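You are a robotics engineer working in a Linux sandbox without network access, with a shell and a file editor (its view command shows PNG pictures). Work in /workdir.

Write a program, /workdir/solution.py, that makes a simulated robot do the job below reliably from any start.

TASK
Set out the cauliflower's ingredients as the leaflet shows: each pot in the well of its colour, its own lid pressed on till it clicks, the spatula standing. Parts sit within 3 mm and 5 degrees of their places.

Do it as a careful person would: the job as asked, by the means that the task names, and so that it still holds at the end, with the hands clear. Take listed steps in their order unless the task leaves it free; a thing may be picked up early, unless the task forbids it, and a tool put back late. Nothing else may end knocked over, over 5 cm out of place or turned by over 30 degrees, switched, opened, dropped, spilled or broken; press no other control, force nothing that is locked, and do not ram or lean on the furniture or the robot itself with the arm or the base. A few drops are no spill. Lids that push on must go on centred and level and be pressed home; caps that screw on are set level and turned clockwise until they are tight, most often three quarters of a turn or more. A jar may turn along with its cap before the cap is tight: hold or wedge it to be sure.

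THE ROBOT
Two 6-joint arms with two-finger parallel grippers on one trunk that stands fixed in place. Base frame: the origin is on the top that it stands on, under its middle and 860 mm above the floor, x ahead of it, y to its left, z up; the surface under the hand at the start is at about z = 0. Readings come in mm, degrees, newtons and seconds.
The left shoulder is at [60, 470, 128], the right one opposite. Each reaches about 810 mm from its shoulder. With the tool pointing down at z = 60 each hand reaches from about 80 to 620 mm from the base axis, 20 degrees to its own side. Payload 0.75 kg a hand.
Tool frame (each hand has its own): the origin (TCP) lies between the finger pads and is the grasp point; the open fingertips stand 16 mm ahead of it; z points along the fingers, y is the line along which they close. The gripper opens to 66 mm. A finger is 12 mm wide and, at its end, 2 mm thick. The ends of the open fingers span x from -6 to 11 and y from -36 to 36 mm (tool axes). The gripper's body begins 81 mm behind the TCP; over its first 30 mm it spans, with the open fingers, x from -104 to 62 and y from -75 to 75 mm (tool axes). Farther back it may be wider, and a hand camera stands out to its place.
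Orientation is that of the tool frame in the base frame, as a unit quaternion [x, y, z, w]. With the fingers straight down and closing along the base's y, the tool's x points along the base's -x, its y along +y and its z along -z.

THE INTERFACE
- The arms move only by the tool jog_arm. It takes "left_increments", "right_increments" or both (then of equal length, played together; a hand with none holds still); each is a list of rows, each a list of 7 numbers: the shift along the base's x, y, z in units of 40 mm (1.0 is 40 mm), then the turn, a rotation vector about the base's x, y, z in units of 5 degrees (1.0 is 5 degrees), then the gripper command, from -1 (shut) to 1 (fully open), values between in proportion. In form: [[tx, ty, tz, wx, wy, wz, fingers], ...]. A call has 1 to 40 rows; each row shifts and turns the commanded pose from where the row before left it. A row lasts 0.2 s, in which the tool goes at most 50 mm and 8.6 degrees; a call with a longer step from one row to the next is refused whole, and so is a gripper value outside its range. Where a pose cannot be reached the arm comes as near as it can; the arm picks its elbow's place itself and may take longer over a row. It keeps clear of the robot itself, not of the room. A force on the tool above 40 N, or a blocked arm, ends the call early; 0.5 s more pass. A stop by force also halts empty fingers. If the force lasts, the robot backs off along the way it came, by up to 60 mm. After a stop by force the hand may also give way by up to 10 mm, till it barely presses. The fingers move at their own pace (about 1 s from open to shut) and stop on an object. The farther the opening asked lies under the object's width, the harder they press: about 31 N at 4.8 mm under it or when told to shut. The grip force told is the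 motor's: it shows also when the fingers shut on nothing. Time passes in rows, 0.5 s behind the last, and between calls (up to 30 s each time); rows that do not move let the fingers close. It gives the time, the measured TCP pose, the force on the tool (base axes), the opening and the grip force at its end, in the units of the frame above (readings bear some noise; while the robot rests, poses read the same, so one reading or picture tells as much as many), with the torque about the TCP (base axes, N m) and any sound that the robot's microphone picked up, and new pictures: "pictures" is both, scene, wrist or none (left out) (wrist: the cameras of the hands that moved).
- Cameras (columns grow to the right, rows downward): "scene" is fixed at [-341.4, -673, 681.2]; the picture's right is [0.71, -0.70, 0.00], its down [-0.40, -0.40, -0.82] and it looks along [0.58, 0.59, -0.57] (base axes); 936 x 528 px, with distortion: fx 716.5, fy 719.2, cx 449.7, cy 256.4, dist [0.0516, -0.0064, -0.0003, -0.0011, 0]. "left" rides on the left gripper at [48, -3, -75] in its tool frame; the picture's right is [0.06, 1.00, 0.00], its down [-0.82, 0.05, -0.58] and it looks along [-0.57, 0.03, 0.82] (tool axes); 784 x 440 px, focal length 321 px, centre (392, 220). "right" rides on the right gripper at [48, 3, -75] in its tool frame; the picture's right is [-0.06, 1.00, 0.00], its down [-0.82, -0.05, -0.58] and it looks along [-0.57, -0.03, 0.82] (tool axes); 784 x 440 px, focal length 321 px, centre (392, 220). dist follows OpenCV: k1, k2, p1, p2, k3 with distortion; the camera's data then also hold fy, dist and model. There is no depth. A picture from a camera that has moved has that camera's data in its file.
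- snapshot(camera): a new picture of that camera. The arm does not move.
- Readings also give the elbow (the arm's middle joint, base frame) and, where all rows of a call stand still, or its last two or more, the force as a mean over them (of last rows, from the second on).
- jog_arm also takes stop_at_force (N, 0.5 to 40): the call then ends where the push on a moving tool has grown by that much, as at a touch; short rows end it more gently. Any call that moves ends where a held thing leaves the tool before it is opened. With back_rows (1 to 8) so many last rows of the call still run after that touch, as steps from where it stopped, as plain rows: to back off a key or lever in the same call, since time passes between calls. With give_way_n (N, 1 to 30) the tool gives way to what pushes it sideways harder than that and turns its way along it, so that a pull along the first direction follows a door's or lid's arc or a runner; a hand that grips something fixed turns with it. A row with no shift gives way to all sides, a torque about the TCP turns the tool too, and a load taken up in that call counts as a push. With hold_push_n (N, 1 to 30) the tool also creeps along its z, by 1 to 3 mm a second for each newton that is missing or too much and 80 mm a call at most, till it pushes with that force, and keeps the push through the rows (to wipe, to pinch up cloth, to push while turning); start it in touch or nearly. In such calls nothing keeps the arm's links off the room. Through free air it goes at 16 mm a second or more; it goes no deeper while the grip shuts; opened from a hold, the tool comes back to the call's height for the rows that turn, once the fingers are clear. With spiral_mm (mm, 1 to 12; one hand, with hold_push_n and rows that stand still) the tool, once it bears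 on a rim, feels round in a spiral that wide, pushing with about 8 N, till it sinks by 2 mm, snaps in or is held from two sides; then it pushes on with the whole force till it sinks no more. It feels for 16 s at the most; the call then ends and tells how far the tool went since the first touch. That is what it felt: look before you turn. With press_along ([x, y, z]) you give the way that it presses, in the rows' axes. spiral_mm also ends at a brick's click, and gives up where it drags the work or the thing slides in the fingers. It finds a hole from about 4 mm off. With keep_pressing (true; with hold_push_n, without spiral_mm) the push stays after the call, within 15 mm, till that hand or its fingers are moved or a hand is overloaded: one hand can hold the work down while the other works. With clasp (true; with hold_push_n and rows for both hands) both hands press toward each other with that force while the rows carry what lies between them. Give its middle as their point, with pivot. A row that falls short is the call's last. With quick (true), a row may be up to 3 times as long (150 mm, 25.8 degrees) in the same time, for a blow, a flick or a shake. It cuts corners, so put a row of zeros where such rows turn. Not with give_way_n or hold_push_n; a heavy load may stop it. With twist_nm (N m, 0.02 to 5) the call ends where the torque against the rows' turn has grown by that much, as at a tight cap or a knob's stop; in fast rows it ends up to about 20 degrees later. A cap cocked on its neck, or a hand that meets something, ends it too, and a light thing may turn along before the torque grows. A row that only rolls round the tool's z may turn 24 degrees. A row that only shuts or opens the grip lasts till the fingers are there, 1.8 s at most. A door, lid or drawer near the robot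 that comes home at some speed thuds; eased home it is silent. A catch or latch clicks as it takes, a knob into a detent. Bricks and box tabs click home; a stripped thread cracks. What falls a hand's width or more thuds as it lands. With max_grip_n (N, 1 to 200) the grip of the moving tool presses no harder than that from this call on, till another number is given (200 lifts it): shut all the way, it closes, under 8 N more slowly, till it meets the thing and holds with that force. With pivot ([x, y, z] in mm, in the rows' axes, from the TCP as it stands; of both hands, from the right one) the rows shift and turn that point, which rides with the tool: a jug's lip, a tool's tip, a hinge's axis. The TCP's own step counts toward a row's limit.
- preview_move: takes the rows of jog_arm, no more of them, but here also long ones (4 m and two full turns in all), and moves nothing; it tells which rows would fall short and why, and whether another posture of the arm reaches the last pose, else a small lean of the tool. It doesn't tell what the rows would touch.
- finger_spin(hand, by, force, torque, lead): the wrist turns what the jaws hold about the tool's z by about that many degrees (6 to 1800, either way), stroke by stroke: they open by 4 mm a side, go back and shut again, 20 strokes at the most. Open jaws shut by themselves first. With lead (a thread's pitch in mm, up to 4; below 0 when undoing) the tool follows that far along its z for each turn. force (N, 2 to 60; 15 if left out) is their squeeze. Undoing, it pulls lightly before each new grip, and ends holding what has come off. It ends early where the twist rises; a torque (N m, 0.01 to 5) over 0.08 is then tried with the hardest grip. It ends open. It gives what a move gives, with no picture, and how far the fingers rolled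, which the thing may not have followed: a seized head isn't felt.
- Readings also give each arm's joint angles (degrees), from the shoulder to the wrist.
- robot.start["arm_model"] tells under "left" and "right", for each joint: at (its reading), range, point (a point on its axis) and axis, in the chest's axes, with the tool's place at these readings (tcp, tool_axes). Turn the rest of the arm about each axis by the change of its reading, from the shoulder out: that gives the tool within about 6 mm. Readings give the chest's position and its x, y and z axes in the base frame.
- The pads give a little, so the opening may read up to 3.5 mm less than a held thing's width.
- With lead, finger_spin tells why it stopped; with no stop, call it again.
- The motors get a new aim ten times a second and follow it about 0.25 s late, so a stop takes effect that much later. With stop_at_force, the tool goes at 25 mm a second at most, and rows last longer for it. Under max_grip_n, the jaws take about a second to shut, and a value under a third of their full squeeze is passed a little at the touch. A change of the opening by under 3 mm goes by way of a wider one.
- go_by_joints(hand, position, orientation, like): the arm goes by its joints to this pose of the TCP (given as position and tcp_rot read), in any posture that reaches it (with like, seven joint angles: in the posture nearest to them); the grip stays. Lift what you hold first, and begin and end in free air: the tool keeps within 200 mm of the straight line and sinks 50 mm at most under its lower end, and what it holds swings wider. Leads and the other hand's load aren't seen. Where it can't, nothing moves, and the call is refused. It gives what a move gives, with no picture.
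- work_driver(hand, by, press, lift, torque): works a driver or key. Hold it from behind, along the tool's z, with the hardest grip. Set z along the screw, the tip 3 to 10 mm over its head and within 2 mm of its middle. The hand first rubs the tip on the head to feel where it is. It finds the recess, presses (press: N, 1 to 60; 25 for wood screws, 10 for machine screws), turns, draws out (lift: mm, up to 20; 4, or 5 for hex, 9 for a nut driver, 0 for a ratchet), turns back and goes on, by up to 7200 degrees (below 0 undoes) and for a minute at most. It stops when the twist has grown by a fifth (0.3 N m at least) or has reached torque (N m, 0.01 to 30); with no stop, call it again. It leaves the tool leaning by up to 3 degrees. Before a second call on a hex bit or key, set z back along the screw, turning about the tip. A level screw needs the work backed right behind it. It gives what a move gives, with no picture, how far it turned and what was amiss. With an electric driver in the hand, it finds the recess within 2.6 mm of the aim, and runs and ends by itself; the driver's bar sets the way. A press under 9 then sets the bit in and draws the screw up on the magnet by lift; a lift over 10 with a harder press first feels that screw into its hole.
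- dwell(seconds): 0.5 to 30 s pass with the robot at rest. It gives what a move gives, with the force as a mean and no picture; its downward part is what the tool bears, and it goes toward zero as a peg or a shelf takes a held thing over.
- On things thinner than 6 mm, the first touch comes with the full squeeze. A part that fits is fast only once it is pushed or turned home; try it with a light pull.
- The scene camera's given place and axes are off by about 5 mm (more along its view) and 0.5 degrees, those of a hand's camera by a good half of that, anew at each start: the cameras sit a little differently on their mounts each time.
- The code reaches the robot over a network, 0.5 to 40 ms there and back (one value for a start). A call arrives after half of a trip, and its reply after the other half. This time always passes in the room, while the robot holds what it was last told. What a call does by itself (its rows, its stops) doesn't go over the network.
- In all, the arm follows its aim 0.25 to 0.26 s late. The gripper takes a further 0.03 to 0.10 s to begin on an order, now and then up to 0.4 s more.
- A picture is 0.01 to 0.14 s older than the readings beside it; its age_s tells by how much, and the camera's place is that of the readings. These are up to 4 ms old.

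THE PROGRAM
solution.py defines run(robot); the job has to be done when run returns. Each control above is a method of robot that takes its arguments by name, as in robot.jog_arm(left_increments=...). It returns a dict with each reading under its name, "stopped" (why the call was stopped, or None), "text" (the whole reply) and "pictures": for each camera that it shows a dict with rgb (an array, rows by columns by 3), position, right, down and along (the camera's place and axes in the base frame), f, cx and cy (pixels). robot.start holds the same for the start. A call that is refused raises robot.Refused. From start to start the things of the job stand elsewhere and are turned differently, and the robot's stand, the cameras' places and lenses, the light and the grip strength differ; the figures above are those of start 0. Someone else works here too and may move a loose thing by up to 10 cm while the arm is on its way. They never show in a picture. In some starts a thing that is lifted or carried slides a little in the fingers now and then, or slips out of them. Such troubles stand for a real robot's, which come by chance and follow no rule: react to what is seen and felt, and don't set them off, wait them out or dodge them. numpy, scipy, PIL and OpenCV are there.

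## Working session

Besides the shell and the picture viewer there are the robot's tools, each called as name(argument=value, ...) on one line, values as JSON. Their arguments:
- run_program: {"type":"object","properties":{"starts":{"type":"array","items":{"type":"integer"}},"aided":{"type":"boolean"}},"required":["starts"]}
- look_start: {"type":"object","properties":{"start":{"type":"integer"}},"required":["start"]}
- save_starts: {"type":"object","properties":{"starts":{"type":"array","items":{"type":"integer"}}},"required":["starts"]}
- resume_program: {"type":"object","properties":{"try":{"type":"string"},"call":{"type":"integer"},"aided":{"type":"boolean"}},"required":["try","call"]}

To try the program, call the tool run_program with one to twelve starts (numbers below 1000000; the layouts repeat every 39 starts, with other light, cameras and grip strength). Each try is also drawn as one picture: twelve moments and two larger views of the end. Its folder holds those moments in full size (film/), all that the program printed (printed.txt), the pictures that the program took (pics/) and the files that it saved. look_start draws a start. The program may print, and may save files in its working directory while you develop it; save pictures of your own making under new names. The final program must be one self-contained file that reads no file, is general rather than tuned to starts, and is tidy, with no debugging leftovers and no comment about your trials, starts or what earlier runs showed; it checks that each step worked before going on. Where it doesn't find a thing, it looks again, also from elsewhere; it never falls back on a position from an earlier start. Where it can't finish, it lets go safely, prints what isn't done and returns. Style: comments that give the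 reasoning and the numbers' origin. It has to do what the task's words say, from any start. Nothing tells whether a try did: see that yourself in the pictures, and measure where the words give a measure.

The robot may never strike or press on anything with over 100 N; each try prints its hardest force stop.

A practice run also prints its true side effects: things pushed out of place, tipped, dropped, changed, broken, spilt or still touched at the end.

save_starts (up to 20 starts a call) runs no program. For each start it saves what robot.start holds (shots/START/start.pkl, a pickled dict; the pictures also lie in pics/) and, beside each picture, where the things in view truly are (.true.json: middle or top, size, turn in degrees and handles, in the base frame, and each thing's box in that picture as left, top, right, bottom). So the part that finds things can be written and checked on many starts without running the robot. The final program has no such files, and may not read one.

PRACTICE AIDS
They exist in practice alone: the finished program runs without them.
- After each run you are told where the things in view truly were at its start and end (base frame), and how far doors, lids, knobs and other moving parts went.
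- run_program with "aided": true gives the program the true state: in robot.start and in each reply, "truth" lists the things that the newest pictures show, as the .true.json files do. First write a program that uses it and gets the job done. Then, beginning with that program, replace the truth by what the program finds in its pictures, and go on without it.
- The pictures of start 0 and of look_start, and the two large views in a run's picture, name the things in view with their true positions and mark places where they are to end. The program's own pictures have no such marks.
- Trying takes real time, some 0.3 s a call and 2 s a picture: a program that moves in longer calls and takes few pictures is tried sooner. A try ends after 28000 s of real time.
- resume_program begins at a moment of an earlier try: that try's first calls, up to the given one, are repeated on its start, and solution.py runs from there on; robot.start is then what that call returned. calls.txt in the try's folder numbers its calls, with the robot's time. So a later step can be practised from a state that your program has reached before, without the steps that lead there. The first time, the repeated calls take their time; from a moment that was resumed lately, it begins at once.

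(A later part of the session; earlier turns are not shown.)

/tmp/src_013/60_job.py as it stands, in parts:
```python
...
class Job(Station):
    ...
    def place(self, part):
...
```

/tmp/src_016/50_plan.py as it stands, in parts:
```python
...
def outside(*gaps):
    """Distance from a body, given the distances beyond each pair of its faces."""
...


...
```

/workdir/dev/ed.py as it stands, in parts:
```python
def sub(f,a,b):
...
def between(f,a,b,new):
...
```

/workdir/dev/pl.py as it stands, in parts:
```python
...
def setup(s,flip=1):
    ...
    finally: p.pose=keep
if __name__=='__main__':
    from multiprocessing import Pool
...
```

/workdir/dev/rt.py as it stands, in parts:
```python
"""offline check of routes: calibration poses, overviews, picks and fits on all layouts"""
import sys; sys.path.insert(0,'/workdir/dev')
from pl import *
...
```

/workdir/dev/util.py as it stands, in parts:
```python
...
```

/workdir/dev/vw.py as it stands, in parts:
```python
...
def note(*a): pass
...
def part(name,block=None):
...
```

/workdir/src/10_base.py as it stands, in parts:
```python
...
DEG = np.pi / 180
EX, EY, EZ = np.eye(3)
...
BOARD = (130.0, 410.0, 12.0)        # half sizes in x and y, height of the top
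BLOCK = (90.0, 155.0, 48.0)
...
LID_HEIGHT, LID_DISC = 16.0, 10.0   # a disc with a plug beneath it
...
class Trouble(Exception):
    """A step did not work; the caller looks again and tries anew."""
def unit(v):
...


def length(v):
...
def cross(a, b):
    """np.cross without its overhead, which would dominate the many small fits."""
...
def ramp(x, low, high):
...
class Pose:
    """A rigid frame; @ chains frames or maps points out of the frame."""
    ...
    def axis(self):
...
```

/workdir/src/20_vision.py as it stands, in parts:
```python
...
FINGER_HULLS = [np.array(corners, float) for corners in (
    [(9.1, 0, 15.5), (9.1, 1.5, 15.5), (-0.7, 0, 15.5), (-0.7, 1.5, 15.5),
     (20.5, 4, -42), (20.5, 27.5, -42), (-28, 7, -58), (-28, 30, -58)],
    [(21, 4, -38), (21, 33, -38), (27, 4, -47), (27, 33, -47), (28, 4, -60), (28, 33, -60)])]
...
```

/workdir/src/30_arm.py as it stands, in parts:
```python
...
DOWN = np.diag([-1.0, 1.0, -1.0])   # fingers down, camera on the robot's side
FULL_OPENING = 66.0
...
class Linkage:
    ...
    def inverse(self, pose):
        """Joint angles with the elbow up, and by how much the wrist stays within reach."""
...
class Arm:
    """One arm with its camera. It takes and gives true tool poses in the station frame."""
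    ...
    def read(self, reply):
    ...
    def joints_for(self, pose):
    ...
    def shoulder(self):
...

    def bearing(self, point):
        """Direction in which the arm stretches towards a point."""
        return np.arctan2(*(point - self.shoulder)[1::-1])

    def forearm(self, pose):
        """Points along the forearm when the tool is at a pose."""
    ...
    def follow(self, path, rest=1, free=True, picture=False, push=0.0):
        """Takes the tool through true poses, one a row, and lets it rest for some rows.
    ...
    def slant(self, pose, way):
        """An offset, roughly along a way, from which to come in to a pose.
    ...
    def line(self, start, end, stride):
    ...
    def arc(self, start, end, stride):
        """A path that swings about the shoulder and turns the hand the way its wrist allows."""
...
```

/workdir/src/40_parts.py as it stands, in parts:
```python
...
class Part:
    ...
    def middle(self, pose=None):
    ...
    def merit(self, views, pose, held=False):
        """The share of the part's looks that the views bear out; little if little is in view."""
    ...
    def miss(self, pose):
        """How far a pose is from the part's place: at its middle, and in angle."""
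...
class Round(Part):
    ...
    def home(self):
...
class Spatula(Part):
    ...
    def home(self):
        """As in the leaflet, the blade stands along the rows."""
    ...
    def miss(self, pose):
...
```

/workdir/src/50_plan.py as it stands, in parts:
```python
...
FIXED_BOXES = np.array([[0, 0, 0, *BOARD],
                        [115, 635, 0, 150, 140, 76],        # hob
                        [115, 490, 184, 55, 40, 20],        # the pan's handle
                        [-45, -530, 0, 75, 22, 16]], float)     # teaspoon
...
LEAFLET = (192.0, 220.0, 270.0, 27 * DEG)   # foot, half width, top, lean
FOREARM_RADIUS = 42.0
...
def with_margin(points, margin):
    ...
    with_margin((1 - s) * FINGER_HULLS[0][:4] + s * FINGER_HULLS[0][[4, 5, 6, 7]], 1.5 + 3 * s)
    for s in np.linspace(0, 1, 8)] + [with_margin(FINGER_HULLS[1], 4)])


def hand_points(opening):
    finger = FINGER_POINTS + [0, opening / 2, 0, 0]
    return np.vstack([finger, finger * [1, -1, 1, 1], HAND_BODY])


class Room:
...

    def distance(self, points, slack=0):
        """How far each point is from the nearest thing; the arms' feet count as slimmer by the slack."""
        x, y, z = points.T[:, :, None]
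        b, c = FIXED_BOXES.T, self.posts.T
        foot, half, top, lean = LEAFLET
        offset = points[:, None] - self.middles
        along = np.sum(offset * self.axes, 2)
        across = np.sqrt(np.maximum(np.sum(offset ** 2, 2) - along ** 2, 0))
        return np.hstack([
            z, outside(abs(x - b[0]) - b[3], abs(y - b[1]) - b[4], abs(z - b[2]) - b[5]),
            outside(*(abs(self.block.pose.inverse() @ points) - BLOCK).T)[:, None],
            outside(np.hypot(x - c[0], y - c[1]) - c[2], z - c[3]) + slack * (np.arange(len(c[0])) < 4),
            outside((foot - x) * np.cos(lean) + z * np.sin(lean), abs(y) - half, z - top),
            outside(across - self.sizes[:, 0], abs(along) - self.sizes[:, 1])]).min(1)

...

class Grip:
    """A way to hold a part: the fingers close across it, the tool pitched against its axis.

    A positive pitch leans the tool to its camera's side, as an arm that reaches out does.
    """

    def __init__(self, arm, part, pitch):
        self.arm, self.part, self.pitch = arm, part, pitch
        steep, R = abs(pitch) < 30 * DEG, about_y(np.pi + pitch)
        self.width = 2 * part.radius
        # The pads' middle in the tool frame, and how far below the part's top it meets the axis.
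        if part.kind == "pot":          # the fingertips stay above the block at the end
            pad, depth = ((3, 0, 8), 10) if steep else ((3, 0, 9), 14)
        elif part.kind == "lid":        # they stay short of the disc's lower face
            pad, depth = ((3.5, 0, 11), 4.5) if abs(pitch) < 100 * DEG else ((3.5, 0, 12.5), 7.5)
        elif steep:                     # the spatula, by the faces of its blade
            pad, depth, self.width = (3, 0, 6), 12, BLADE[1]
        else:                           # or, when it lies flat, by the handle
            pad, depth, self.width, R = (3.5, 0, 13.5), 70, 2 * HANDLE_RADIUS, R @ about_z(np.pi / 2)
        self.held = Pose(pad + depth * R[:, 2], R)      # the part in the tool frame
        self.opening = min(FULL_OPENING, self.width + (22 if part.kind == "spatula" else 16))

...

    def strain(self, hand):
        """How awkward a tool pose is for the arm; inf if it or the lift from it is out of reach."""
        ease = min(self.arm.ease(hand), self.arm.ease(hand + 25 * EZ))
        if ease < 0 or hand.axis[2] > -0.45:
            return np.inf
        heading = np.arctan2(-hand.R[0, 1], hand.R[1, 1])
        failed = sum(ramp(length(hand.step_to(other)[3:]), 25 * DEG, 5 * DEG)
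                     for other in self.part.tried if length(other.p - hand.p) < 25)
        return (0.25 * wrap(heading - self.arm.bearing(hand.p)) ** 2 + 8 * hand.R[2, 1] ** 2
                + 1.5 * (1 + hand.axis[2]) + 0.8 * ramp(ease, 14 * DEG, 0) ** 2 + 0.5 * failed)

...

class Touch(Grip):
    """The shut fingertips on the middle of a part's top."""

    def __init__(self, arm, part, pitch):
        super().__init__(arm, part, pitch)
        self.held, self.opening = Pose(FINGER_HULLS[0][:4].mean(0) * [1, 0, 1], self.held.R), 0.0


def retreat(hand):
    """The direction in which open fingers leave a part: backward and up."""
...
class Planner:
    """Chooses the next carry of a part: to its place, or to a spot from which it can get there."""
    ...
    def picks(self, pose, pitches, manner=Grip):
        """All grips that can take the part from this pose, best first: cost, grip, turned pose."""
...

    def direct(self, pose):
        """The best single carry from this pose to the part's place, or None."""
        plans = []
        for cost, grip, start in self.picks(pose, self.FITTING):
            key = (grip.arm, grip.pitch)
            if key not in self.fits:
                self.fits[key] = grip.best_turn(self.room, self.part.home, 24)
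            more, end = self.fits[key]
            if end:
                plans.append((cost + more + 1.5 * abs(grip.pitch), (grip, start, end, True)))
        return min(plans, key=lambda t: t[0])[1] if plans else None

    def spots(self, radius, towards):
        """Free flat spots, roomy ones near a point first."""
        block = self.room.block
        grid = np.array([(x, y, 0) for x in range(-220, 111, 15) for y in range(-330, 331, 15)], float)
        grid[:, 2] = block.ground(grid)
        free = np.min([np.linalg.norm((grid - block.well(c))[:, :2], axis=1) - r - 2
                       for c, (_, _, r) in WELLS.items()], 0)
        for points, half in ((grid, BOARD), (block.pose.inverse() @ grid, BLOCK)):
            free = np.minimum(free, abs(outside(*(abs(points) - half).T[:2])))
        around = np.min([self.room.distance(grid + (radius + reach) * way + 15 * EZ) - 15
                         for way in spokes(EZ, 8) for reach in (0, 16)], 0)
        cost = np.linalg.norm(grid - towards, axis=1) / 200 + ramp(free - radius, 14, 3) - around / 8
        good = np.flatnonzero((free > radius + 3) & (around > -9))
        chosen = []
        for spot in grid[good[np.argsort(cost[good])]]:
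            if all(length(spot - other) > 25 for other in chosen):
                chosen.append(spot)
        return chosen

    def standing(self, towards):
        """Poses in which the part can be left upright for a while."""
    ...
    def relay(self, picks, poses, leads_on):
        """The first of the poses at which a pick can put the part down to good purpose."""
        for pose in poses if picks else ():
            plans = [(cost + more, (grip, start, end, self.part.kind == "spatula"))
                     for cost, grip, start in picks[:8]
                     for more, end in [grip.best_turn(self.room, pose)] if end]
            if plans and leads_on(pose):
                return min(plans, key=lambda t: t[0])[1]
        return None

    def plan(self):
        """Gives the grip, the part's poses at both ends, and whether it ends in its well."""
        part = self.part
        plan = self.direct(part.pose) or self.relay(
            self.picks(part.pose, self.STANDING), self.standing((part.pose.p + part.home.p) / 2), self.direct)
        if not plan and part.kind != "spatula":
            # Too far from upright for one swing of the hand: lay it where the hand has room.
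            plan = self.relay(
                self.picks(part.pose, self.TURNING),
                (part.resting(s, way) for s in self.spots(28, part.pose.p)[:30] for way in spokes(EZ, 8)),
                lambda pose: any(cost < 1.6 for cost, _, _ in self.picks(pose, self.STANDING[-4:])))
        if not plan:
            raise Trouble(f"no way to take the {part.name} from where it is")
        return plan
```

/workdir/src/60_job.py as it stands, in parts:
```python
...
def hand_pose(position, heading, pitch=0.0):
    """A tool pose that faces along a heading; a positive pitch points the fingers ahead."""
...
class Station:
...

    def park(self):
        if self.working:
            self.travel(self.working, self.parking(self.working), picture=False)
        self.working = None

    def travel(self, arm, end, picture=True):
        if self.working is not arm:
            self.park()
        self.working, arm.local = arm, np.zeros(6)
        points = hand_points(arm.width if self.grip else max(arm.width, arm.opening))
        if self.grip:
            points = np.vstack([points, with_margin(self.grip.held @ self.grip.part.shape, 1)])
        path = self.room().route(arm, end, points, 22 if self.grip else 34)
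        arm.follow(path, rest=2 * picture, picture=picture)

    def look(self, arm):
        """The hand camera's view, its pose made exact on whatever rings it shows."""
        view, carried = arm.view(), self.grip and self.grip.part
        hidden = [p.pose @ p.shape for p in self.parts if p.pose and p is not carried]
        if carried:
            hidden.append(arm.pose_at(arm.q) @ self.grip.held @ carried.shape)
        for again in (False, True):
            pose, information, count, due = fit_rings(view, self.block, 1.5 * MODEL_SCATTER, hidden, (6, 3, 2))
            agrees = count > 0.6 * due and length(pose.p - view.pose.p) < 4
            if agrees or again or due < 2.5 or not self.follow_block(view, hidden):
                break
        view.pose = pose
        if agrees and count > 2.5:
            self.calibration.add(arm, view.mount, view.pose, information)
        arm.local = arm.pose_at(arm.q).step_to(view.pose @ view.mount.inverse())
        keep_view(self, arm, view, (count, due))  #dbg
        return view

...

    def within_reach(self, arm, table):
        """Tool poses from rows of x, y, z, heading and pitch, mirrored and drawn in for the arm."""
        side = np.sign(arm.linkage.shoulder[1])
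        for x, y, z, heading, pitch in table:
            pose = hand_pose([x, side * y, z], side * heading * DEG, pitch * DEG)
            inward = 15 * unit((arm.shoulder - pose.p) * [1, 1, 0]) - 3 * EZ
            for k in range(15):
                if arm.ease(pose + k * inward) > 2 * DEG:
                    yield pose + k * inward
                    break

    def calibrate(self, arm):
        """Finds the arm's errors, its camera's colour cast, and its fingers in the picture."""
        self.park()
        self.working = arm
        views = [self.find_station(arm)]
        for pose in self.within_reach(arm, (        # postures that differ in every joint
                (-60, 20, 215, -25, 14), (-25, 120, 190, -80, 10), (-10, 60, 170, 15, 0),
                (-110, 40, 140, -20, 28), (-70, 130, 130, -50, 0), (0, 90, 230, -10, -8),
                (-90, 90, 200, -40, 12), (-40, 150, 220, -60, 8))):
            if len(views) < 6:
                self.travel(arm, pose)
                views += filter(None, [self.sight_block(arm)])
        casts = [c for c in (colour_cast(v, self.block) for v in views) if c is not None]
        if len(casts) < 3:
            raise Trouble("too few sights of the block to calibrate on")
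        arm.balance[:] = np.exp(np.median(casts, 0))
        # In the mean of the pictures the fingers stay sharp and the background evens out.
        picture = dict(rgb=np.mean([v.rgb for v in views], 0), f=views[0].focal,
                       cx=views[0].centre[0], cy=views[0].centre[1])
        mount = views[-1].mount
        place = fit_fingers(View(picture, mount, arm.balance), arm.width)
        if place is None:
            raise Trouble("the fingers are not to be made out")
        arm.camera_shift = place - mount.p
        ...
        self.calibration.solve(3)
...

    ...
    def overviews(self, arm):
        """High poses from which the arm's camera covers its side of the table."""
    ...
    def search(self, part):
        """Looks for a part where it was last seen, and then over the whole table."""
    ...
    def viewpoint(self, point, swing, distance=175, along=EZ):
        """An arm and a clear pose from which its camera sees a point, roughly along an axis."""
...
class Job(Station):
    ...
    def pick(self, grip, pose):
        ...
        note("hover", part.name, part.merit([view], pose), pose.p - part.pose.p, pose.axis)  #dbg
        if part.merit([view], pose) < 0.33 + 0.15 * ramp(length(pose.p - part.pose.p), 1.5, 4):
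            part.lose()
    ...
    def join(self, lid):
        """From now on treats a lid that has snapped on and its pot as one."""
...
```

```bash
cd /workdir; cat src/40_parts.py
```

```text
# ------------------------------------------------------------------------------------- parts


def upright(top, axis=EZ):
    """The pose of a round part whose top lies at a point."""
    return Pose(top, turn_onto(EZ, axis) if axis[2] > -0.999 else DOWN)


class Part:
    """Something to be put in place. Its frame lies in the middle of its top, z out of the top."""

    def __init__(self, block, kind, colour, radius, height):
        self.block, self.kind, self.colour, self.name = block, kind, colour, f"{colour} {kind}"
        self.radius, self.height = radius, height
        self.pose, self.last_seen = None, None
        self.placed = False
        self.handled = False    # it has been in a hand, so it may be anywhere, in any posture
        self.snapped = False    # a lid that has clicked onto its pot
        self.sightings = []     # views that show it where it now is
        self.attempts, self.tried = 0, []   # carries begun, and tool poses of those that failed

    def middle(self, pose=None):
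        return (pose or self.pose) @ (-self.height / 2 * EZ)

    def lose(self):
        self.last_seen = self.pose or self.last_seen
        self.pose, self.placed, self.sightings = None, False, []

    def gaps(self, pose):
        """How far each point of the shape is above the surface beneath it."""
        corners = pose @ self.shape
        return corners[:, 2] - self.block.ground(corners)

    def resting(self, middle, axis):
        """The pose with this axis that stands on whatever surface is under its lowest point."""
        pose = self.posed(middle + axis * self.height / 2, axis)
        heights = (pose @ self.shape)[:, 2]
        return pose + -EZ * self.gaps(pose)[heights < heights.min() + 1].min()

    def edges(self, view, pose, reach, held=False):
        """Measures the outline. A held part lies before the fingers, not behind them."""
        points, tangents, outward, crease, glossy = self.outline(view, pose, reach, held)
        return view.edges(points, tangents, outward, self.colour, reach,
                          view.whole if held else view.clear, crease, glossy)

    def slid(self, view, pose):
        """The pose shifted on its level to where the outline best meets the paint's border."""
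        middle = self.middle(pose)
        shift = view.best_shift(*self.outline(view, pose, 0, False)[:3], self.colour, 11 * view.scale(middle))
        return pose + (view.on_level(view.project(middle) + shift, middle[2]) - middle)

    def fit(self, views, pose, shift, turn, reach_mm, held=False):
        """Fits the pose to the views, expecting it to be off by about shift and turn."""
        expected, spread = pose, np.r_[np.ones(3) * shift, np.ones(3) * turn]
        for share in (1, 0.6, 0.3) + (0.2,) * held + (0, 0):
            reaches = [int(max(2, min(share * reach_mm * v.scale(pose.p), 30))) for v in views]
            edges = [self.edges(v, pose, reach, held) for v, reach in zip(views, reaches)]
            pose = pose.nudged(robust_step(edges, pose.p, spread, pose.step_to(expected),
                                           max(reaches))[0])
        return pose

    def fit_held(self, view, held):
        """Merit and pose of the part in the fingers, from a view placed in the tool frame.

        Between parallel pads it can slide along x and z and turn about y, and little else. It
        rarely does, so the farther a fit strays from what was expected, the better it must be.
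        """
        tries = []
        for slide, turn, handicap in ((0.8, 0.015, 0), (2.5, 0.08, 0.04), (6, 0.3, 0.1)):
            for tipped in (0, -turn, turn) if handicap > 0.05 else (0,):
                pose = self.fit([view], held.nudged(np.array([0, 0, 0, 0, tipped, 0])),
                                np.array([slide, 0.5, slide]), np.array([0.02, turn, 0.02]),
                                1 + slide, held=True)
                tries.append((self.merit([view], pose, held=True) - handicap, pose))
        return max(tries, key=lambda t: t[0])

    def merit(self, views, pose, held=False):
        """The share of the part's looks that the views bear out; little if little is in view."""
        found, faces = [], []
        for view in views:
            tolerance = max(1.0, 0.45 * view.scale(pose.p))
            found.append(agreement([self.edges(view, pose, int(2 + tolerance), held)], tolerance))
            faces.append(self.face_agreement(view, pose))
        found, faces = np.concatenate(found), [f for f in faces if f is not None]
        return found.sum() / max(len(found) + 4, 55) * (0.4 + 0.6 * np.mean(faces or [0.8]))

    def oddness(self, pose):
        """How unlikely (0 to about 0.3) it is that the part has come to rest in this pose."""
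        gaps, corners = self.gaps(pose), pose @ self.shape
        if self.handled and np.all(self.block.ground(corners) == BLOCK[2]):
            # A well may hold it at any angle. A lid may lie on a pot, which stands 24 mm proud;
            # but a bare pot with its pale filling also looks a little like a lid.
            is_lid = self.kind == "lid"
            return (0.3 * (gaps.min() < WELL_FLOOR - BLOCK[2] - 4) + 0.1 * (pose.axis[2] < -0.5)
                    + 0.4 * ramp(gaps.min() - 24 * is_lid, 4, 12) + 0.12 * is_lid)
        tilt = np.arccos(min(abs(pose.axis[2]), 1))
        # To lean, it needs an edge under it or beside it.
        wider = corners + 6 * unit((corners - corners.mean(0)) * [1, 1, 0])
        unpropped = 8 * DEG < tilt < 82 * DEG and np.ptp(self.block.ground(wider)) == 0
        return (0.2 * ramp(abs(gaps.min()), 3, 9) + 0.15 * unpropped
                + (0.03 if self.handled and self.kind == "lid" else 0.15) * (pose.axis[2] < -0.5))

    def mimicry(self, view, pose):
        """How far (0 to 1) the outline merely traces the ring or the painted floor of the well."""
        pixels, well = view.project(self.outline(view, pose, 0, False)[0]), self.block.well(self.colour)
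        traced = [abs(np.linalg.norm((view.on_level(pixels, z) - well)[:, :2], axis=1)
                      - WELLS[self.colour][2] - beyond) < 1.3
                  for z, beyond in ((BLOCK[2], RING[1]), (WELL_FLOOR, 0))]
        return ramp(np.any(traced, 0).mean(), 0.25, 0.45)

    def belief(self, views, pose):
        return self.merit(views, pose) - self.oddness(pose) - 0.4 * self.mimicry(views[-1], pose)

    def overlaps(self, pose, other):
        """Whether in this pose the part would be well inside another one."""
        x, y, z = other.pose.inverse() @ self.middle(pose) + other.height / 2 * EZ
        return (outside(np.hypot(x, y) - other.radius, abs(z) - other.height / 2)
                < min(self.radius, self.height / 2) - 5)

    def in_sight(self, view, pose=None):
        """The share of the part that lies in the view's clear area."""
        return view.shows(view.project((pose or self.pose) @ self.shape)).mean()

    def paint_shown(self, view):
        """The share of the part's silhouette that shows its paint."""
        elsewhere = view.clear.copy()
        view.cover(elsewhere, self.pose @ self.shape, 0)
        pixels = view.paint(self.colour)[view.clear > elsewhere]
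        return pixels.sum() / max(len(pixels), 1)

    def miss(self, pose):
        """How far a pose is from the part's place: at its middle, and in angle."""
        return length(self.middle(pose) - self.middle(self.home)), angle(pose.axis, EZ)


class Round(Part):
    """A pot or a lid."""

    def __init__(self, block, kind, colour):
        is_lid = kind == "lid"
        super().__init__(block, kind, colour, WELLS[colour][2] + LID_OVERHANG * is_lid,
                         LID_HEIGHT if is_lid else POT_HEIGHT)
        self.side = LID_DISC if is_lid else POT_HEIGHT      # height of the full-width cylinder
        self.chamfer = 0 if is_lid else POT_CHAMFER
        self.wall = (0.5 * is_lid, self.side - self.chamfer)    # depths between which it is straight
        self.entry = LID_HEIGHT - LID_DISC if is_lid else BLOCK[2] - WELL_FLOOR
        self.patch = (self.radius, self.height / 2)     # size and depth of its painted part
        rim = spokes(EZ, 20)
        self.shape = np.vstack([rim * self.radius, rim * self.radius - self.side * EZ]
                               + [rim * (self.radius - 3.5) - self.height * EZ] * is_lid)

    posed = staticmethod(upright)

    def take_in(self, pot):
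        """A lid that has snapped on takes its pot along, so the two become one tall part."""
        self.name, self.height, self.entry = f"{pot.name} with its lid", pot.height + LID_DISC, pot.entry
        self.shape = np.vstack([self.shape[:20], pot.shape[20:] - LID_DISC * EZ])

    @property
    def home(self):
        return upright(self.block.well(self.colour, WELL_FLOOR + POT_HEIGHT + LID_DISC * (self.kind == "lid")))

    def turns(self, pose, count):
        """Rotations that are as good as the pose's; those with a level y come first."""
        across = cross(EZ, pose.axis)
        first = unit(across) if length(across) > 0.05 else EY
        first = unit(first - (first @ pose.axis) * pose.axis)
        frame = np.column_stack([cross(first, pose.axis), first, pose.axis])
        return [frame @ about_z(k * 2 * np.pi / count) for k in range(count)]

    def outline(self, view, pose, reach, held):
        """The silhouette, the rim, and the label's or the filling's border.

        A held part is often over a well or a pot of its own paint: its wall is then sought only
        once its top has settled where it must be.
        """
        axis, r, eye = pose.axis, self.radius, view.pose.p - pose.p
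        out = spokes(axis, 64 if held else 40)
        along, facing = cross(axis, out), out @ eye > r
        top_seen, foot_seen = axis @ eye > 0, axis @ eye < -self.side
        with_wall = not (held and top_seen and reach > 3)
        sets = []       # points, tangents, outward, crease, glossy

        def circle(radius, depth, keep, outward, crease, glossy):
            sets.append([np.broadcast_to(a, shape)[keep] for a, shape in zip(
                (radius * out - depth * axis, along, outward, crease, glossy),
                [out.shape] * 3 + [len(out)] * 2)])

        circle(r, self.wall[0], (facing | top_seen) & (with_wall | ~facing),
               out if top_seen else axis, facing & top_seen, facing & (not top_seen))
        if with_wall:
            # Seen from the side, the far edge of the foot's chamfer makes the silhouette.
            beyond = self.chamfer * (abs(out @ eye) > abs(axis @ eye + self.side))[:, None]
            circle(r - beyond, self.wall[1] + beyond, facing | foot_seen, out if foot_seen else -axis,
                   facing & foot_seen, facing & (not foot_seen))
        if top_seen and self.kind == "lid":
            circle(r * LID_LABEL, 0, facing | True, -out, 0, 0)
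        elif top_seen:      # beyond the far inner edge lies the inner wall, with no clear border
            circle(r - POT_WALL, 0, out @ eye > r - POT_WALL, -out, 1, 0)
        aside = eye - (eye @ axis) * axis
        if length(aside) > 1.3 * r and with_wall:
            depths = np.arange(3, self.side - 1, 4)[:, None] * axis
            for sign in (-1, 1):
                flank = rotation(sign * np.arccos(r / length(aside)) * axis) @ unit(aside)
                sets.append((r * flank - depths, np.tile(axis, (len(depths), 1)),
                             np.tile(flank, (len(depths), 1)), np.zeros(len(depths)), np.ones(len(depths))))
        points, tangents, outward, crease, glossy = (np.concatenate(a) for a in zip(*sets))
        return pose.p + points, tangents, outward, crease, glossy

    def face_agreement(self, view, pose):
        """How well the end that faces the camera looks as it should; None if it is edge-on."""
        top_seen = (view.pose.p - self.middle(pose)) @ pose.axis > 0
        centre = pose.p if top_seen else pose.p - self.height * pose.axis
        eye = unit(view.pose.p - centre)
        steep = eye @ pose.axis if top_seen else -eye @ pose.axis
        filling = self.kind == "pot" and top_seen and pose.axis[2] > 0.5
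        if filling:     # it shows behind the near rim
            centre = centre + 0.3 * self.radius * (eye - steep * pose.axis)
        radii = [0.3] if filling else [0.6] if self.kind == "lid" else [0.25, 0.5, 0.7]
        pixels = view.project(centre + self.radius * np.vstack([r * spokes(pose.axis, 12) for r in radii]))
        pixels = pixels[view.shows(pixels)]
        if steep < (0.7 if filling else 0.3) or len(pixels) < 6:
            return None
        rgb = view.colours(pixels[None])
        painted = paint_share(rgb, self.colour).mean()
        if self.kind == "lid":
            return min(1.0, 1.2 * paint_share(rgb, "white").mean()) if top_seen else painted
        if filling:
            return 0.8 if self.colour == "yellow" else 1 - painted      # butter is yellow itself
        # A toppled pot: the brightness of its foot varies by a tenth, that of its mouth by a third.
        brightness = np.log(rgb.max(2) + 1)
        plain = painted * ramp(np.mean(abs(brightness - np.median(brightness))), 0.28, 0.14)
        return 1 - plain if top_seen else plain

    def settled(self, views, pose):
        """The pose made exact if the part evidently stands or lies flat on a surface."""
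        axis, middle = pose.axis, self.middle(pose)
        if abs(axis[2]) > np.cos(9 * DEG):
            axis, turn = EZ * np.sign(axis[2]), 1e-4
        elif abs(axis[2]) < np.sin(9 * DEG):
            axis, turn = unit(axis * [1, 1, 0]), np.array([1e-4, 1e-4, 0.1])
        else:
            return pose
        height = self.middle(self.resting(middle, axis))[2]
        if abs(height - middle[2]) > 11:
            return pose
        # A picture tells the direction to a thing better than its distance.
        flat = self.resting(views[-1].on_level(views[-1].project(middle), height), axis)
        flat = self.fit(views, flat, np.array([3, 3, 0.3]), turn, 2.5)
        return flat if self.belief(views, flat) > self.belief(views, pose) - 0.06 else pose

    def guesses(self, view, pixel):
        """Poses from which to start fitting: upright, leaning, lying and upside down."""
        ring = spokes(EZ, 8)
        lying = list(ring) if self.kind == "pot" or self.handled else []
        for axis in [EZ] + [unit(0.7 * way + EZ) for way in ring[::2]] + lying + [-EZ] * self.handled:
            middle = view.on_level(pixel, 20)
            for _ in range(2):
                middle = view.on_level(pixel, self.middle(self.resting(middle, axis))[2])
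            yield self.resting(middle, axis)
        if self.handled and length(view.project(self.middle(self.home)) - pixel) < 30 * view.scale(self.home.p):
            yield self.home
            yield self.home + self.entry * EZ


class Spatula(Part):
    """A rounded blade on a round handle. Its x runs across the blade, its y through it."""

    def __init__(self, block):
        super().__init__(block, "spatula", "pink", BLADE[0] / 2, SPATULA_LENGTH)
        self.entry, self.patch = BLOCK[2] - WELL_FLOOR, (14, BLADE[2] / 2)
        signs = np.array([(x, y, z) for x in (-1, 1) for y in (-1, 1) for z in (-1, 1)])
        self.core = signs * (BLADE / 2 - BLADE_ROUNDING) - BLADE[2] / 2 * EZ
        self.shape = np.vstack([signs * BLADE / 2 - BLADE[2] / 2 * EZ] + [
            HANDLE_RADIUS * spokes(EZ, 8) - depth * EZ for depth in np.linspace(BLADE[2], self.height, 4)])

    @property
    def home(self):
        """As in the leaflet, the blade stands along the rows."""
        return Pose(self.block.well("pink", WELL_FLOOR + self.height), self.block.pose.R @ about_z(np.pi / 2))

    def posed(self, top, axis):
        across = unit(cross(EZ, axis)) if axis[2] < 0.99 else EY
        return Pose(top, np.column_stack([across, cross(axis, across), axis]))

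    def turns(self, pose, count=2):
        return [pose.R, pose.R @ about_z(np.pi)]

    def miss(self, pose):
        return super().miss(pose)[0], min(length(rotvec(R @ self.home.R.T)) for R in self.turns(pose))

    def gaps(self, pose):
        foot = pose @ (-self.height * EZ)
        in_hole = length((foot - self.block.well("pink"))[:2]) < 8
        return super().gaps(pose) + in_hole * self.entry

    def oddness(self, pose):
        return 0.2 * ramp(abs(self.gaps(pose).min()), 4, 12)

    def outline(self, view, pose, reach, held):
        """The blade's silhouette."""
        corners, sets = pose @ self.core, []
        hull = corners[cv2.convexHull(view.project(corners).astype(np.float32), returnPoints=False).ravel()]
        for a, b in zip(hull, np.roll(hull, -1, 0)):
            count = max(1, int(length(b - a) / 2))
            out = unit(cross(b - a, a - view.pose.p))
            out = out * np.sign(out @ (a - corners.mean(0)))
            sets += [(a + (k + 0.5) / count * (b - a) + BLADE_ROUNDING * out, unit(b - a), out)
                     for k in range(count)]
        return (*map(np.array, zip(*sets)), 0, 0)

    def edges(self, view, pose, reach, held=False):
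        """Measures the blade and, once that has settled, the handle where the blade leaves it free."""
        blade = super().edges(view, pose, reach, held)
        if reach > 8 and not held:
            return blade
        eye = view.pose.p - pose.p
        flank = unit(cross(pose.axis, eye))
        sets = [(pose.p - depth * pose.axis + HANDLE_RADIUS * side, pose.axis, side)
                for depth in np.arange(BLADE[2] + 4, self.height - self.entry * (not held), 5)
                for side in (flank, -flank)]
        sets += [(pose.p - self.height * pose.axis + HANDLE_RADIUS * out, cross(pose.axis, out), out)
                 for out in spokes(pose.axis, 32) if held and out @ eye > HANDLE_RADIUS]
        mask = view.clear.copy()
        view.cover(mask, pose @ self.shape[:8], 0)
        handle = view.edges(*map(np.array, zip(*sets)), "wood", reach, mask, glossy=1)
        return [np.concatenate(pair) for pair in zip(blade, handle)]

    def face_agreement(self, view, pose):
        pixels = view.project(pose @ np.array([(x, 0, -z) for x in (-8, 0, 8) for z in (8, 20, 32)]))
        pixels = pixels[view.shows(pixels)]
        return paint_share(view.colours(pixels[None]), self.colour).mean() if len(pixels) else None

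    def settled(self, views, pose):
        return self.fit(views, pose, 2, 0.05, 2)

    def guesses(self, view, pixel):
        """Standing in the holder or in the block, turned any way, or lying."""
        for floor in (BOARD[2], WELL_FLOOR):
            top = view.on_level(pixel, floor + self.height - BLADE[2] / 2) + BLADE[2] / 2 * EZ
            for turn in np.arange(4) * np.pi / 4:
                yield Pose(top, about_z(turn))
        for axis in list(spokes(EZ, 12)) * self.handled:
            blade = view.on_level(pixel, self.block.ground(view.on_level(pixel, 20)) + HANDLE_RADIUS)
            yield self.posed(blade + BLADE[2] / 2 * axis, axis)


def on_table(point):
    """Whether a point lies where parts can be: short of leaflet and wall, hob and bowl."""
    far = 215 if abs(point[1]) < 200 else 330
    return -330 < point[0] < far and -560 < point[1] < 520


def identify(candidates, others, views, view, pixel):
    """Which of the parts, in which pose, best explains a patch of paint: belief, part, pose.

    The others are in place and may mislead: oil in the teal pot looks green, for one.
    """
    tries = []
    for part in candidates:
        for pose in part.guesses(view, pixel):
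            pose = part.fit([view], part.slid(view, pose), 4, 0.25, 4)
            tries.append((part.merit([view], pose) - 0.5 * part.oddness(pose), part, pose))
    tries.sort(key=lambda t: -t[0])
    judged = []
    for first, part, pose in tries[:5]:
        if first > 0.6 * tries[0][0]:
            seen = [v for v in views if v is not view and part.in_sight(v, pose) > 0.7] + [view]
            for refit in [pose] + [part.fit(seen, pose, reach, 0.2, reach) for reach in (2.5, 6)]:
                refit = part.settled(seen, refit)
                clash = any(part.overlaps(refit, other) for other in others)
                judged.append((part.belief(seen, refit) - 0.25 * clash, part, refit))
    return max(judged, key=lambda t: t[0], default=(0, None, None))


def detect(parts, colour, views):
    """Seeks the loose parts of a colour in the views. Gives {part: (merit, pose)}."""
    own = [p for p in parts if p.colour == colour]
    loose = [p for p in own if not p.placed]
    if not loose:
        return {}
    size, patches = loose[0].patch[0], []
    for view in views:
        mask = view.clear.copy()
        # A well and a pot in it have the same paint; only what was handled can have got there.
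        if not any(p.handled for p in loose):
            view.cover(mask, loose[0].block.ring(colour), 2)
            for part in own:
                if part.placed:
                    view.cover(mask, part.pose @ part.shape, 3)
        for pixel, hull in view.blobs(colour, mask):
            points = [view.on_level(pixel, z) for z in ((10, 125) if colour == "pink" else (25, 25))]
            share = np.sqrt(cv2.contourArea(hull) / np.pi) / size / [view.scale(p) for p in points]
            if any(map(on_table, points)) and share[0] > 0.55 and share[1] < 2.2:
                rim = hull[:, 0] + 4 * unit(hull[:, 0] - pixel)
                patches.append((view.shows(rim, mask).mean() ** 4 * min(share[1], 1) ** 2
                                * np.sqrt(view.scale(points[0])), view, pixel))
    found, others = {}, [p for p in parts if p.placed and p.colour != colour]
    for _, view, pixel in sorted(patches, key=lambda p: -p[0])[:10]:
        if any(merit > 0.6 and length(view.project(pose @ (-part.patch[1] * EZ)) - pixel)
               < part.radius * view.scale(pose.p) for part, (merit, pose) in found.items()):
            continue
        merit, part, pose = identify(loose, others, views, view, pixel)
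        if merit > max(0.4, found.get(part, (0,))[0]):
            found[part] = (merit, pose)
    if len(found) == 2:
        worse, better = sorted(found, key=lambda p: found[p][0])
        if length(worse.middle(found[worse][1]) - better.middle(found[better][1])) < worse.radius:
            del found[worse]
    return found
```

```bash
cd /workdir; grep -h "hover pink" runs/01[6-9]_start*/notes.txt | awk '{print $6}' | sort | tr '\n' ' '; python3 dev/vw.py 019_start6 299 1 1.6
```

```text
0.32 0.37 0.39 0.39 0.46 0.47 0.51 0.52 0.52 0.53 0.53 0.56 0.57 0.59 0.59 0.66 0.67 0.67 0.68 0.68 0.69 0.69 0.70 0.71 0.72 0.72 0.73 0.73 0.75 0.79 
```

View /workdir/pics/a.png

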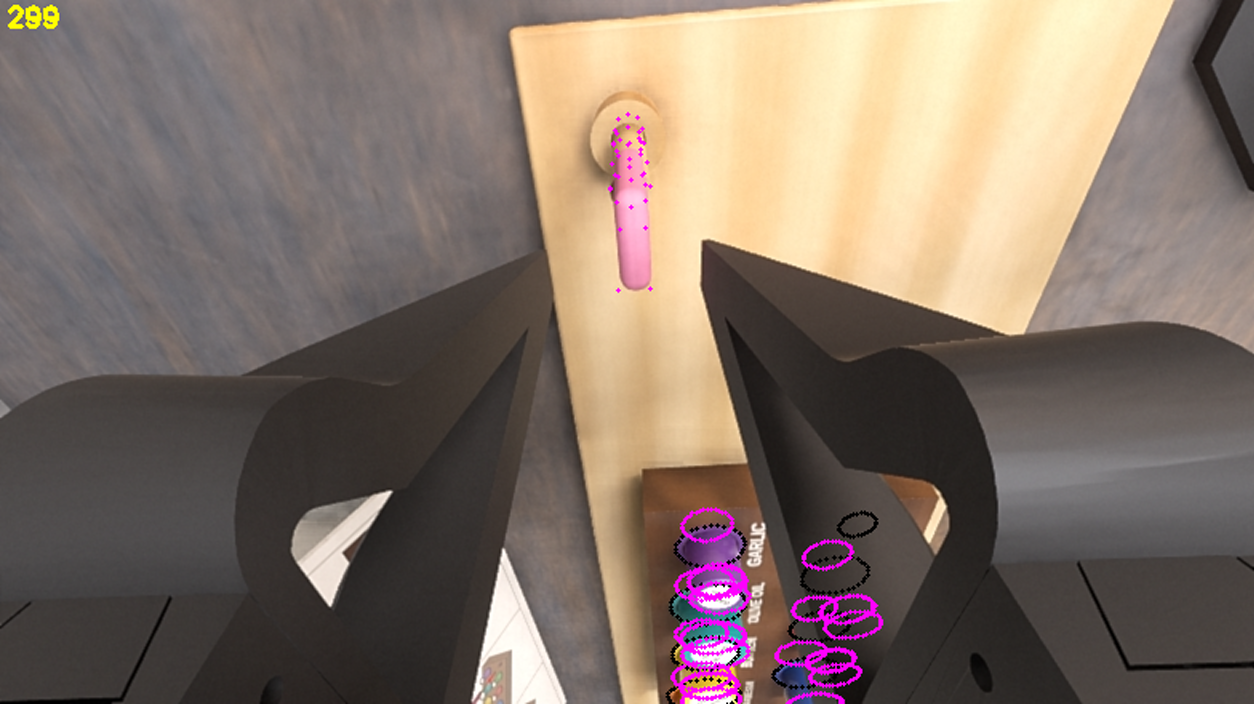

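```bash
cd /workdir; cat dev/ed.py; cp -r src /tmp/src_019; python3 - <<'EOF'
import sys; sys.path.insert(0,'/workdir/dev')
from ed import *
f='50_plan.py'
sub(f,'''    for s in np.linspace(0, 1, 8)] + [with_margin(FINGER_HULLS[1], 4)])''',
'''    for s in np.linspace(0, 1, 12) ** 1.6] + [with_margin(FINGER_HULLS[1], 4)])''')
s=open('src/'+f).read()
a=s.index('    def distance(self, points'); b=s.index('class Grip:')
s=s[:a]+'''    def distances(self, points):
        """How far each point is from each thing; the first four things are the arms' feet."""
        x, y, z = points.T[:, :, None]
        b, c = FIXED_BOXES.T, self.posts.T
        foot, half, top, lean = LEAFLET
        offset = points[:, None] - self.middles
        along = np.sum(offset * self.axes, 2)
        across = np.sqrt(np.maximum(np.sum(offset ** 2, 2) - along ** 2, 0))
        from_block = abs(self.block.pose.inverse() @ points).T[:, :, None]
        return np.hstack([
            outside(np.hypot(x - c[0], y - c[1]) - c[2], z - c[3]), z,
            outside(abs(x - b[0]) - b[3], abs(y - b[1]) - b[4], abs(z - b[2]) - b[5]),
            # If the block has been shifted, the board may or may not have gone with it.
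            outside(*(from_block - np.array([BLOCK, BOARD]).T[:, None])),
            outside((foot - x) * np.cos(lean) + z * np.sin(lean), abs(y) - half, z - top),
            outside(across - self.sizes[:, 0], abs(along) - self.sizes[:, 1])])

    def clearances(self, arm, pose, points):
        """The room that each thing leaves to the forearm and to tool-frame points with margins."""
        body = np.vstack([pose @ points[:, :3], arm.forearm(pose)])
        margins = np.r_[points[:, 3], [FOREARM_RADIUS] * (len(body) - len(points))]
        return np.min(self.distances(body) - margins[:, None], 0)

    def clearance(self, arm, pose, points, slack=0):
        """The least of these, with the arms' feet counted as slimmer by the slack."""
        spare = self.clearances(arm, pose, points)
        return min(spare[:4].min() + slack, spare[4:].min())

    def route(self, arm, start, end, points, stride):
        """A path up, round the shoulder and down, and how cramped it is (0 to inf): cost, path."""
        ease = min(0, arm.ease(start), arm.ease(end)) - 2 * DEG
        tight = [(pose.p, self.clearances(arm, pose, points)) for pose in (start, end)]

        def cramp(path):
            """The tool trails its command, so it wants 14 mm of room and needs 2; less only from
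            things that are as close at an end of the path, and only near that end."""
            total = 0
            for pose in path:
                least, wanted = (
                    np.minimum(room, np.min([c + growth * length(pose.p - p) for p, c in tight], 0))
                    for room, growth in ((2, 0.02), (14, 0.2)))
                lack = np.max((wanted - self.clearances(arm, pose, points)) / (wanted - least + 2))
                if lack > 1 or arm.ease(pose) < ease:
                    return np.inf
                total += max(lack, 0) ** 2
            return total

        def climbs(pose, height):
            """The two best ways from a pose to a height: out of any hole, then at a slant."""
            rise = max(0, height - (pose @ points[:, :3])[:, 2].min())
            inward, out = unit((arm.shoulder - pose.p) * [1, 1, 0]), pose + min(rise, 28) * EZ
            first = arm.line(pose, out, stride * 0.7) if rise else []
            ways, common = [], cramp(first)
            for pull, aside in ((0, 0), (40, 0), (90, 0), (0, 40), (0, -40), (-40, 0)):
                top = pose + (rise * EZ + pull * inward + aside * cross(EZ, inward))
                if sum(cost < 0.3 for cost, _ in ways) < 2:
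                    slope = arm.line(out, top, stride * 0.7) if length(top.p - out.p) > 1 else []
                    ways.append((cramp(slope) + 0.02 * len(ways), [pose] + first + slope))
            return [(cost + 0.2 * common, way) for cost, way in sorted(ways, key=lambda w: w[0])[:2]]

        best = (np.inf, None)
        # The first height passes over any pot or lid, even one that has been moved or dropped;
        # the last is for places at the end of the arm's reach.
        for k, height in enumerate((100, 125, 155, 200, 250, 64)):
            for (a, up), (b, down) in product(climbs(start, height), climbs(end, height)):
                if a + b + 0.05 * k < best[0] and best[0] > 0.6:
                    over = arm.arc(up[-1], down[-1], stride)
                    # A row of rest at the corners lets the tool catch up instead of cutting them.
                    path = up[1:] + up[1:][-1:] + over + down[::-1][len(down) == 1:]
                    best = min(best, (a + b + 0.05 * k + cramp(over), path), key=lambda t: t[0])
            if best[0] <= 0.6:
                break
        return best


'''+s[b:]
s=s.replace('''        around = np.min([self.room.distance(grid + (radius + reach) * way + 15 * EZ) - 15
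''','''        around = np.min([self.room.distances(grid + (radius + reach) * way + 15 * EZ).min(1) - 15
''')
open('src/'+f,'w').write(s)
EOF
grep -n "\.distance(\|\.route(\|parking" src/*.py dev/*.py | cut -c1-160
```

```text
def sub(f,a,b):
    f='/workdir/src/'+f; s=open(f).read(); assert a in s,(f,a); open(f,'w').write(s.replace(a,b))
def between(f,a,b,new):
    f='/workdir/src/'+f; s=open(f).read(); i=s.index(a); j=s.index(b,i) if b else len(s); open(f,'w').write(s[:i]+new+s[j:])
src/60_job.py:28:    def parking(self, arm):
src/60_job.py:35:            self.travel(self.working, self.parking(self.working), picture=False)
src/60_job.py:45:        path = self.room().route(arm, end, points, 22 if self.grip else 34)
src/60_job.py:179:        """Takes an arm from wherever it starts straight up, and then to its parking place."""
src/60_job.py:182:        arm.follow(arm.line(arm.pose, high, 34) + arm.arc(high, self.parking(arm), 34), rest=0)
dev/rt.py:6:    path=job.room().route(arm,end,hand_points(66) if points is None else points,stride); put(arm,end); return path
```

```bash
cd /workdir; python3 - <<'EOF'
import sys; sys.path.insert(0,'/workdir/dev')
from ed import *
f='50_plan.py'
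sub(f,"path = up[1:] + up[1:][-1:] + over + down[::-1][len(down) == 1:]","path = up[1:] + up[-1:] + over + down[::-1]")
sub(f,'''    def __init__(self, arm, part, pitch):
        self.arm, self.part, self.pitch = arm, part, pitch
''','''    def __init__(self, arm, part, pitch):
        self.arm, self.part, self.pitch = arm, part, pitch
''')
sub(f,'''    def strain(self, hand):''','''    def loaded(self):
        """The hand's points with those of the part in it."""
        return np.vstack([hand_points(self.width), with_margin(self.held @ self.part.shape, 1)])

    def strain(self, hand):''')
sub(f,'''class Touch(Grip):''','''class Pinch(Grip):
    """The fingertips on the top 3.5 mm of a lid: beside the board they then stay above it."""

    def __init__(self, arm, part, pitch):
        super().__init__(arm, part, pitch)
        self.held = Pose(FINGERTIP + 3.5 * self.held.axis, self.held.R)

    def best_turn(self, room, pose, count=16):
        cost, turned = super().best_turn(room, pose + 2 * EZ, count)    # the tips may brush the board
        return cost, turned and Pose(pose.p, turned.R)


class Touch(Grip):''')
sub(f,"Pose(FINGER_HULLS[0][:4].mean(0) * [1, 0, 1], self.held.R), 0.0","Pose(FINGERTIP, self.held.R), 0.0")
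sub(f,'''

def hand_points(opening):''','''FINGERTIP = FINGER_HULLS[0][:4].mean(0) * [1, 0, 1]


def hand_points(opening):''')
sub(f,'''    def direct(self, pose):''','''    def passable(self, plans):
        """The best of the plans for which the arm also finds a roomy way there and across."""
        for _, (grip, start, end, into_well) in sorted(plans, key=lambda t: t[0])[:5]:
            arm, hand = grip.arm, grip.hand(start)
            above = grip.hand(end + (self.part.entry * into_well + 16) * EZ)
            if all(self.room.route(arm, *way, 34)[0] < 2 + self.part.attempts for way in (
                    (arm.parking, hand + 30 * retreat(hand), hand_points(grip.opening)),
                    (hand, above, grip.loaded()))):
                return grip, start, end, into_well
        return None

    def direct(self, pose):''')
sub(f,'''        return min(plans, key=lambda t: t[0])[1] if plans else None
''','''        return self.passable(plans)
''')
sub(f,'''            if plans and leads_on(pose):
                return min(plans, key=lambda t: t[0])[1]
''','''            plan = plans and leads_on(pose) and self.passable(plans)
            if plan:
                return plan
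''')
between(f,'''        plan = self.direct(part.pose) or self.relay(''','''        if not plan and part.kind != "spatula":''','''        between = (part.pose.p + part.home.p) / 2
        plan = self.direct(part.pose) or self.relay(
            self.picks(part.pose, self.STANDING), self.standing(between), self.direct)
        if not plan and part.height == LID_HEIGHT and part.pose.axis[2] > 0.9:
            plan = self.relay(self.picks(part.pose, self.STANDING[:7], Pinch), self.standing(between), self.direct)
''')
f='30_arm.py'
sub(f,'''    def bearing(self, point):''','''    @property
    def parking(self):
        """High up and straight ahead of the arm's own shoulder, out of the other's way."""
        x, y, _ = self.linkage.shoulder
        return self.calibration.base @ Pose([x + 220, 0.9 * y, 330], DOWN)

    def bearing(self, point):''')
f='60_job.py'
between(f,'    def parking(self, arm):','    def look(self, arm):','''    def park(self):
        if self.working:
            self.travel(self.working, self.working.parking, picture=False)
        self.working = None

    def travel(self, arm, end, picture=True):
        """Takes an arm to a pose by the roomiest way, if need be by way of its parking place."""
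        if self.working is not arm:
            self.park()
        self.working, arm.local = arm, np.zeros(6)
        points = self.grip.loaded() if self.grip else hand_points(max(arm.width, arm.opening))
        room, stride = self.room(), 22 if self.grip else 34
        cost, path = room.route(arm, arm.pose, end, points, stride)
        if cost > 2:
            (a, out), (b, back) = (room.route(arm, *way, points, stride)
                                   for way in ((arm.pose, arm.parking), (arm.parking, end)))
            if a + b + 1 < cost:
                cost, path = a + b, out + back
        note("  route", cost, path and len(path))  #dbg
        if path is None:
            raise Trouble("no clear way for the arm")
        arm.follow(path, rest=2 * picture, picture=picture)

''')
sub(f,"self.parking(arm)","arm.parking")
between(f,'    def within_reach(self, arm, table):','    def calibrate(self, arm):','''    def within_reach(self, arm, table):
        """Clear tool poses from rows of x, y, z, heading and pitch, mirrored and drawn in for the arm."""
        side, room, points = np.sign(arm.linkage.shoulder[1]), self.room(), hand_points(FULL_OPENING)
        for x, y, z, heading, pitch in table:
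            pose = hand_pose([x, side * y, z], side * heading * DEG, pitch * DEG)
            inward = 15 * unit((arm.shoulder - pose.p) * [1, 1, 0]) - 3 * EZ
            for drawn in (pose + k * inward for k in range(15)):
                if arm.ease(drawn) > 2 * DEG and room.clearance(arm, drawn, points) > 14:
                    yield drawn
                    break

''')
sub(f,'''        if part.merit([view], pose) < 0.33 + 0.15 * ramp(length(pose.p - part.pose.p), 1.5, 4):''',
'''        least = 0.2 if part.kind == "spatula" else 0.33     # from above, little of its blade shows
        if part.merit([view], pose) < least + 0.15 * ramp(length(pose.p - part.pose.p), 1.5, 4):''')
EOF
cat > dev/rt.py <<'EOF'
"""offline check of routes: calibration poses, overviews, picks and fits on all layouts"""
import sys,time,re; sys.path.insert(0,'/workdir/dev')
from pl import *
import vw
def put(arm,pose): arm.q=arm.joints_for(pose)[0]
COSTS=[]
def _follow(arm,path,**k): put(arm,path[-1])
Arm.follow=_follow
def _note(*a):
    if a[0]=='  route': COSTS.append(a[1:])
vw.note=_note
TABLE=eval(re.search(r'differ in every joint\n(.*?)\)\):\n',open('/workdir/src/60_job.py').read(),re.S).group(1).join('()'))
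def go(job,arm,end,tag,out):
    try: job.travel(arm,end)
    except Trouble: out.append(tag+':NOROUTE'); put(arm,end); return
    if COSTS[-1][0]>1.5: out.append('%s:%.1f/%d'%(tag,*COSTS[-1]))
def one(s):
    out=[]; t=time.process_time()
    for flip in (1,-1):
        job=setup(s,flip)
        if flip<0 and not any(p.pose and abs(p.pose.axis[2])<.3 for p in job.parts): continue
        keep=[p.pose for p in job.parts]
        for p in job.parts: p.pose=None
        for arm in job.arms if flip>0 else ():
            side=np.sign(arm.linkage.shoulder[1]); job.park(); job.working=arm
            put(arm,job.calibration.base@hand_pose([230,side*130,290],0,-8*DEG))
            poses=list(job.within_reach(arm,TABLE)); ov=job.overviews(arm)
            if len(poses)<8 or len(ov)<8: out.append('%s poses %d %d'%(arm.side,len(poses),len(ov)))
            for k,pose in enumerate(poses+ov): go(job,arm,pose,'%s%d'%(arm.side[0],k),out)
        for p,k in zip(job.parts,keep): p.pose=k
        for arm in job.arms: put(arm,arm.parking)
        job.working=None
        for p in job.parts:
            for n in range(5 if p.pose is not None else 0):
                p.attempts+=1
                try:
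                    arm,hand=job.viewpoint(p.pose@(-p.patch[1]*EZ),0); arm.opening=66; go(job,arm,hand,p.name+' view',out)
                    grip,a,b,done=Planner(job.arms,job.room(p),p).plan()
                except Trouble as e: out.append('FAIL %s %s flip %d %s'%(p.name,(p.middle()+job.origin).round().tolist(),flip,e)); break
                arm=grip.arm; h=grip.hand(a); arm.opening=grip.opening
                if type(grip) is Pinch: out.append(p.name+' pinch')
                go(job,arm,h+35*retreat(h),p.name+' hover',out); put(arm,h); job.grip=grip
                go(job,arm,grip.hand(b+(p.entry*done+16)*EZ),p.name+' carry',out); job.grip=None; p.pose=b
                put(arm,grip.hand(b)+32*retreat(grip.hand(b)))
                if done and length(b.p-p.home.p)<1 and p.miss(b)[1]<.05: break
            if n>0 and abs(keep[job.parts.index(p)].axis[2])>.3: out.append('%s x%d'%(p.name,n+1))
            p.pose=p.home
        for p in job.parts[7:]:
            for sw in (0,70*DEG,-70*DEG):
                arm,hand=job.viewpoint(p.home@(-p.patch[1]*EZ),sw,215); arm.opening=66; go(job,arm,hand,p.name+' verify',out)
    return s,out,time.process_time()-t
if __name__=='__main__':
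    from multiprocessing import Pool
    with Pool(2) as pool:
        for s,r,t in pool.imap(one,[int(a) for a in sys.argv[1:]] or range(39)): print(s,'%.0fs'%t,'; '.join(r),flush=True)
EOF
python3 dev/rt.py 0 2 17 20 25 34
```

```text
0 15s 
2 6s 
17 5s green lid x2
20 8s green pot x2; blue lid x2
25 7s purple pot x2
34 20s blue pot x2; red lid pinch; red lid x2; blue pot x2; red lid pinch; red lid x2
```

```bash
cd /workdir; time python3 dev/rt.py | cut -c1-250
```

```text
0 16s 
1 18s 
2 6s 
3 11s orange lid x2; orange lid x2
4 13s orange lid x2; orange lid x2
5 5s purple pot x2
6 5s green pot x2multiprocessing.pool.RemoteTraceback: 
"""
Traceback (most recent call last):
  File "/workdir/dev/rt.py", line 46, in one
    if n>0 and abs(keep[job.parts.index(p)].axis[2])>.3: out.append('%s x%d'%(p.name,n+1))
       ^
UnboundLocalError: cannot access local variable 'n' where it is not associated with a value
"""

The above exception was the direct cause of the following exception:

Traceback (most recent call last):
  File "/workdir/dev/rt.py", line 55, in <module>
    for s,r,t in pool.imap(one,[int(a) for a in sys.argv[1:]] or range(39)): print(s,'%.0fs'%t,'; '.join(r),flush=True)
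                 ~~~~~~~~~^^^^^^^^^^^^^^^^^^^^^^^^^^^^^^^^^^^^^^^^^^^^^^^^^
UnboundLocalError: cannot access local variable 'n' where it is not associated with a value

real	0m40.231s
user	1m19.116s
sys	0m0.188s
```

```bash
cd /workdir; sed -i 's/            for n in range(5 if p.pose is not None else 0):/            n=0\n            for n in range(5 if p.pose is not None else 0):/' dev/rt.py; time python3 dev/rt.py $(seq 7 38) | cut -c1-250
```

```text
7 13s blue pot x2; blue pot x2
8 11s 
9 9s purple pot x2; red pot x2; blue pot x2; orange lid x2
10 6s purple pot x2; green pot x2; purple lid x2
11 9s 
12 6s purple pot x2; green lid x2
13 5s orange lid x2
14 11s purple pot x2; purple pot x2
15 12s orange lid x2; orange lid x2
16 11s blue lid x2; blue lid x2
17 5s green lid x2
18 5s purple lid x2
19 14s purple pot x2; blue lid x2; purple pot x2; blue lid x2
20 6s green pot x2; blue lid x2
21 12s orange lid x2; orange lid x2
22 4s 
23 14s orange lid x2; orange lid x2
24 5s 
25 5s purple pot x2
26 5s 
27 12s 
28 9s 
29 7s orange lid x2; red lid x2
30 5s orange lid x2
31 6s purple pot x2
32 5s purple lid x2
33 7s orange lid x2; red lid x2
34 17s blue pot x2; red lid pinch; red lid x2; blue pot x2; red lid pinch; red lid x2
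35 5s orange lid x2
36 5s purple pot x2
37 5s 
38 5s purple pot x2; red lid x2
real	2m11.054s
user	4m18.263s
sys	0m0.246s
```

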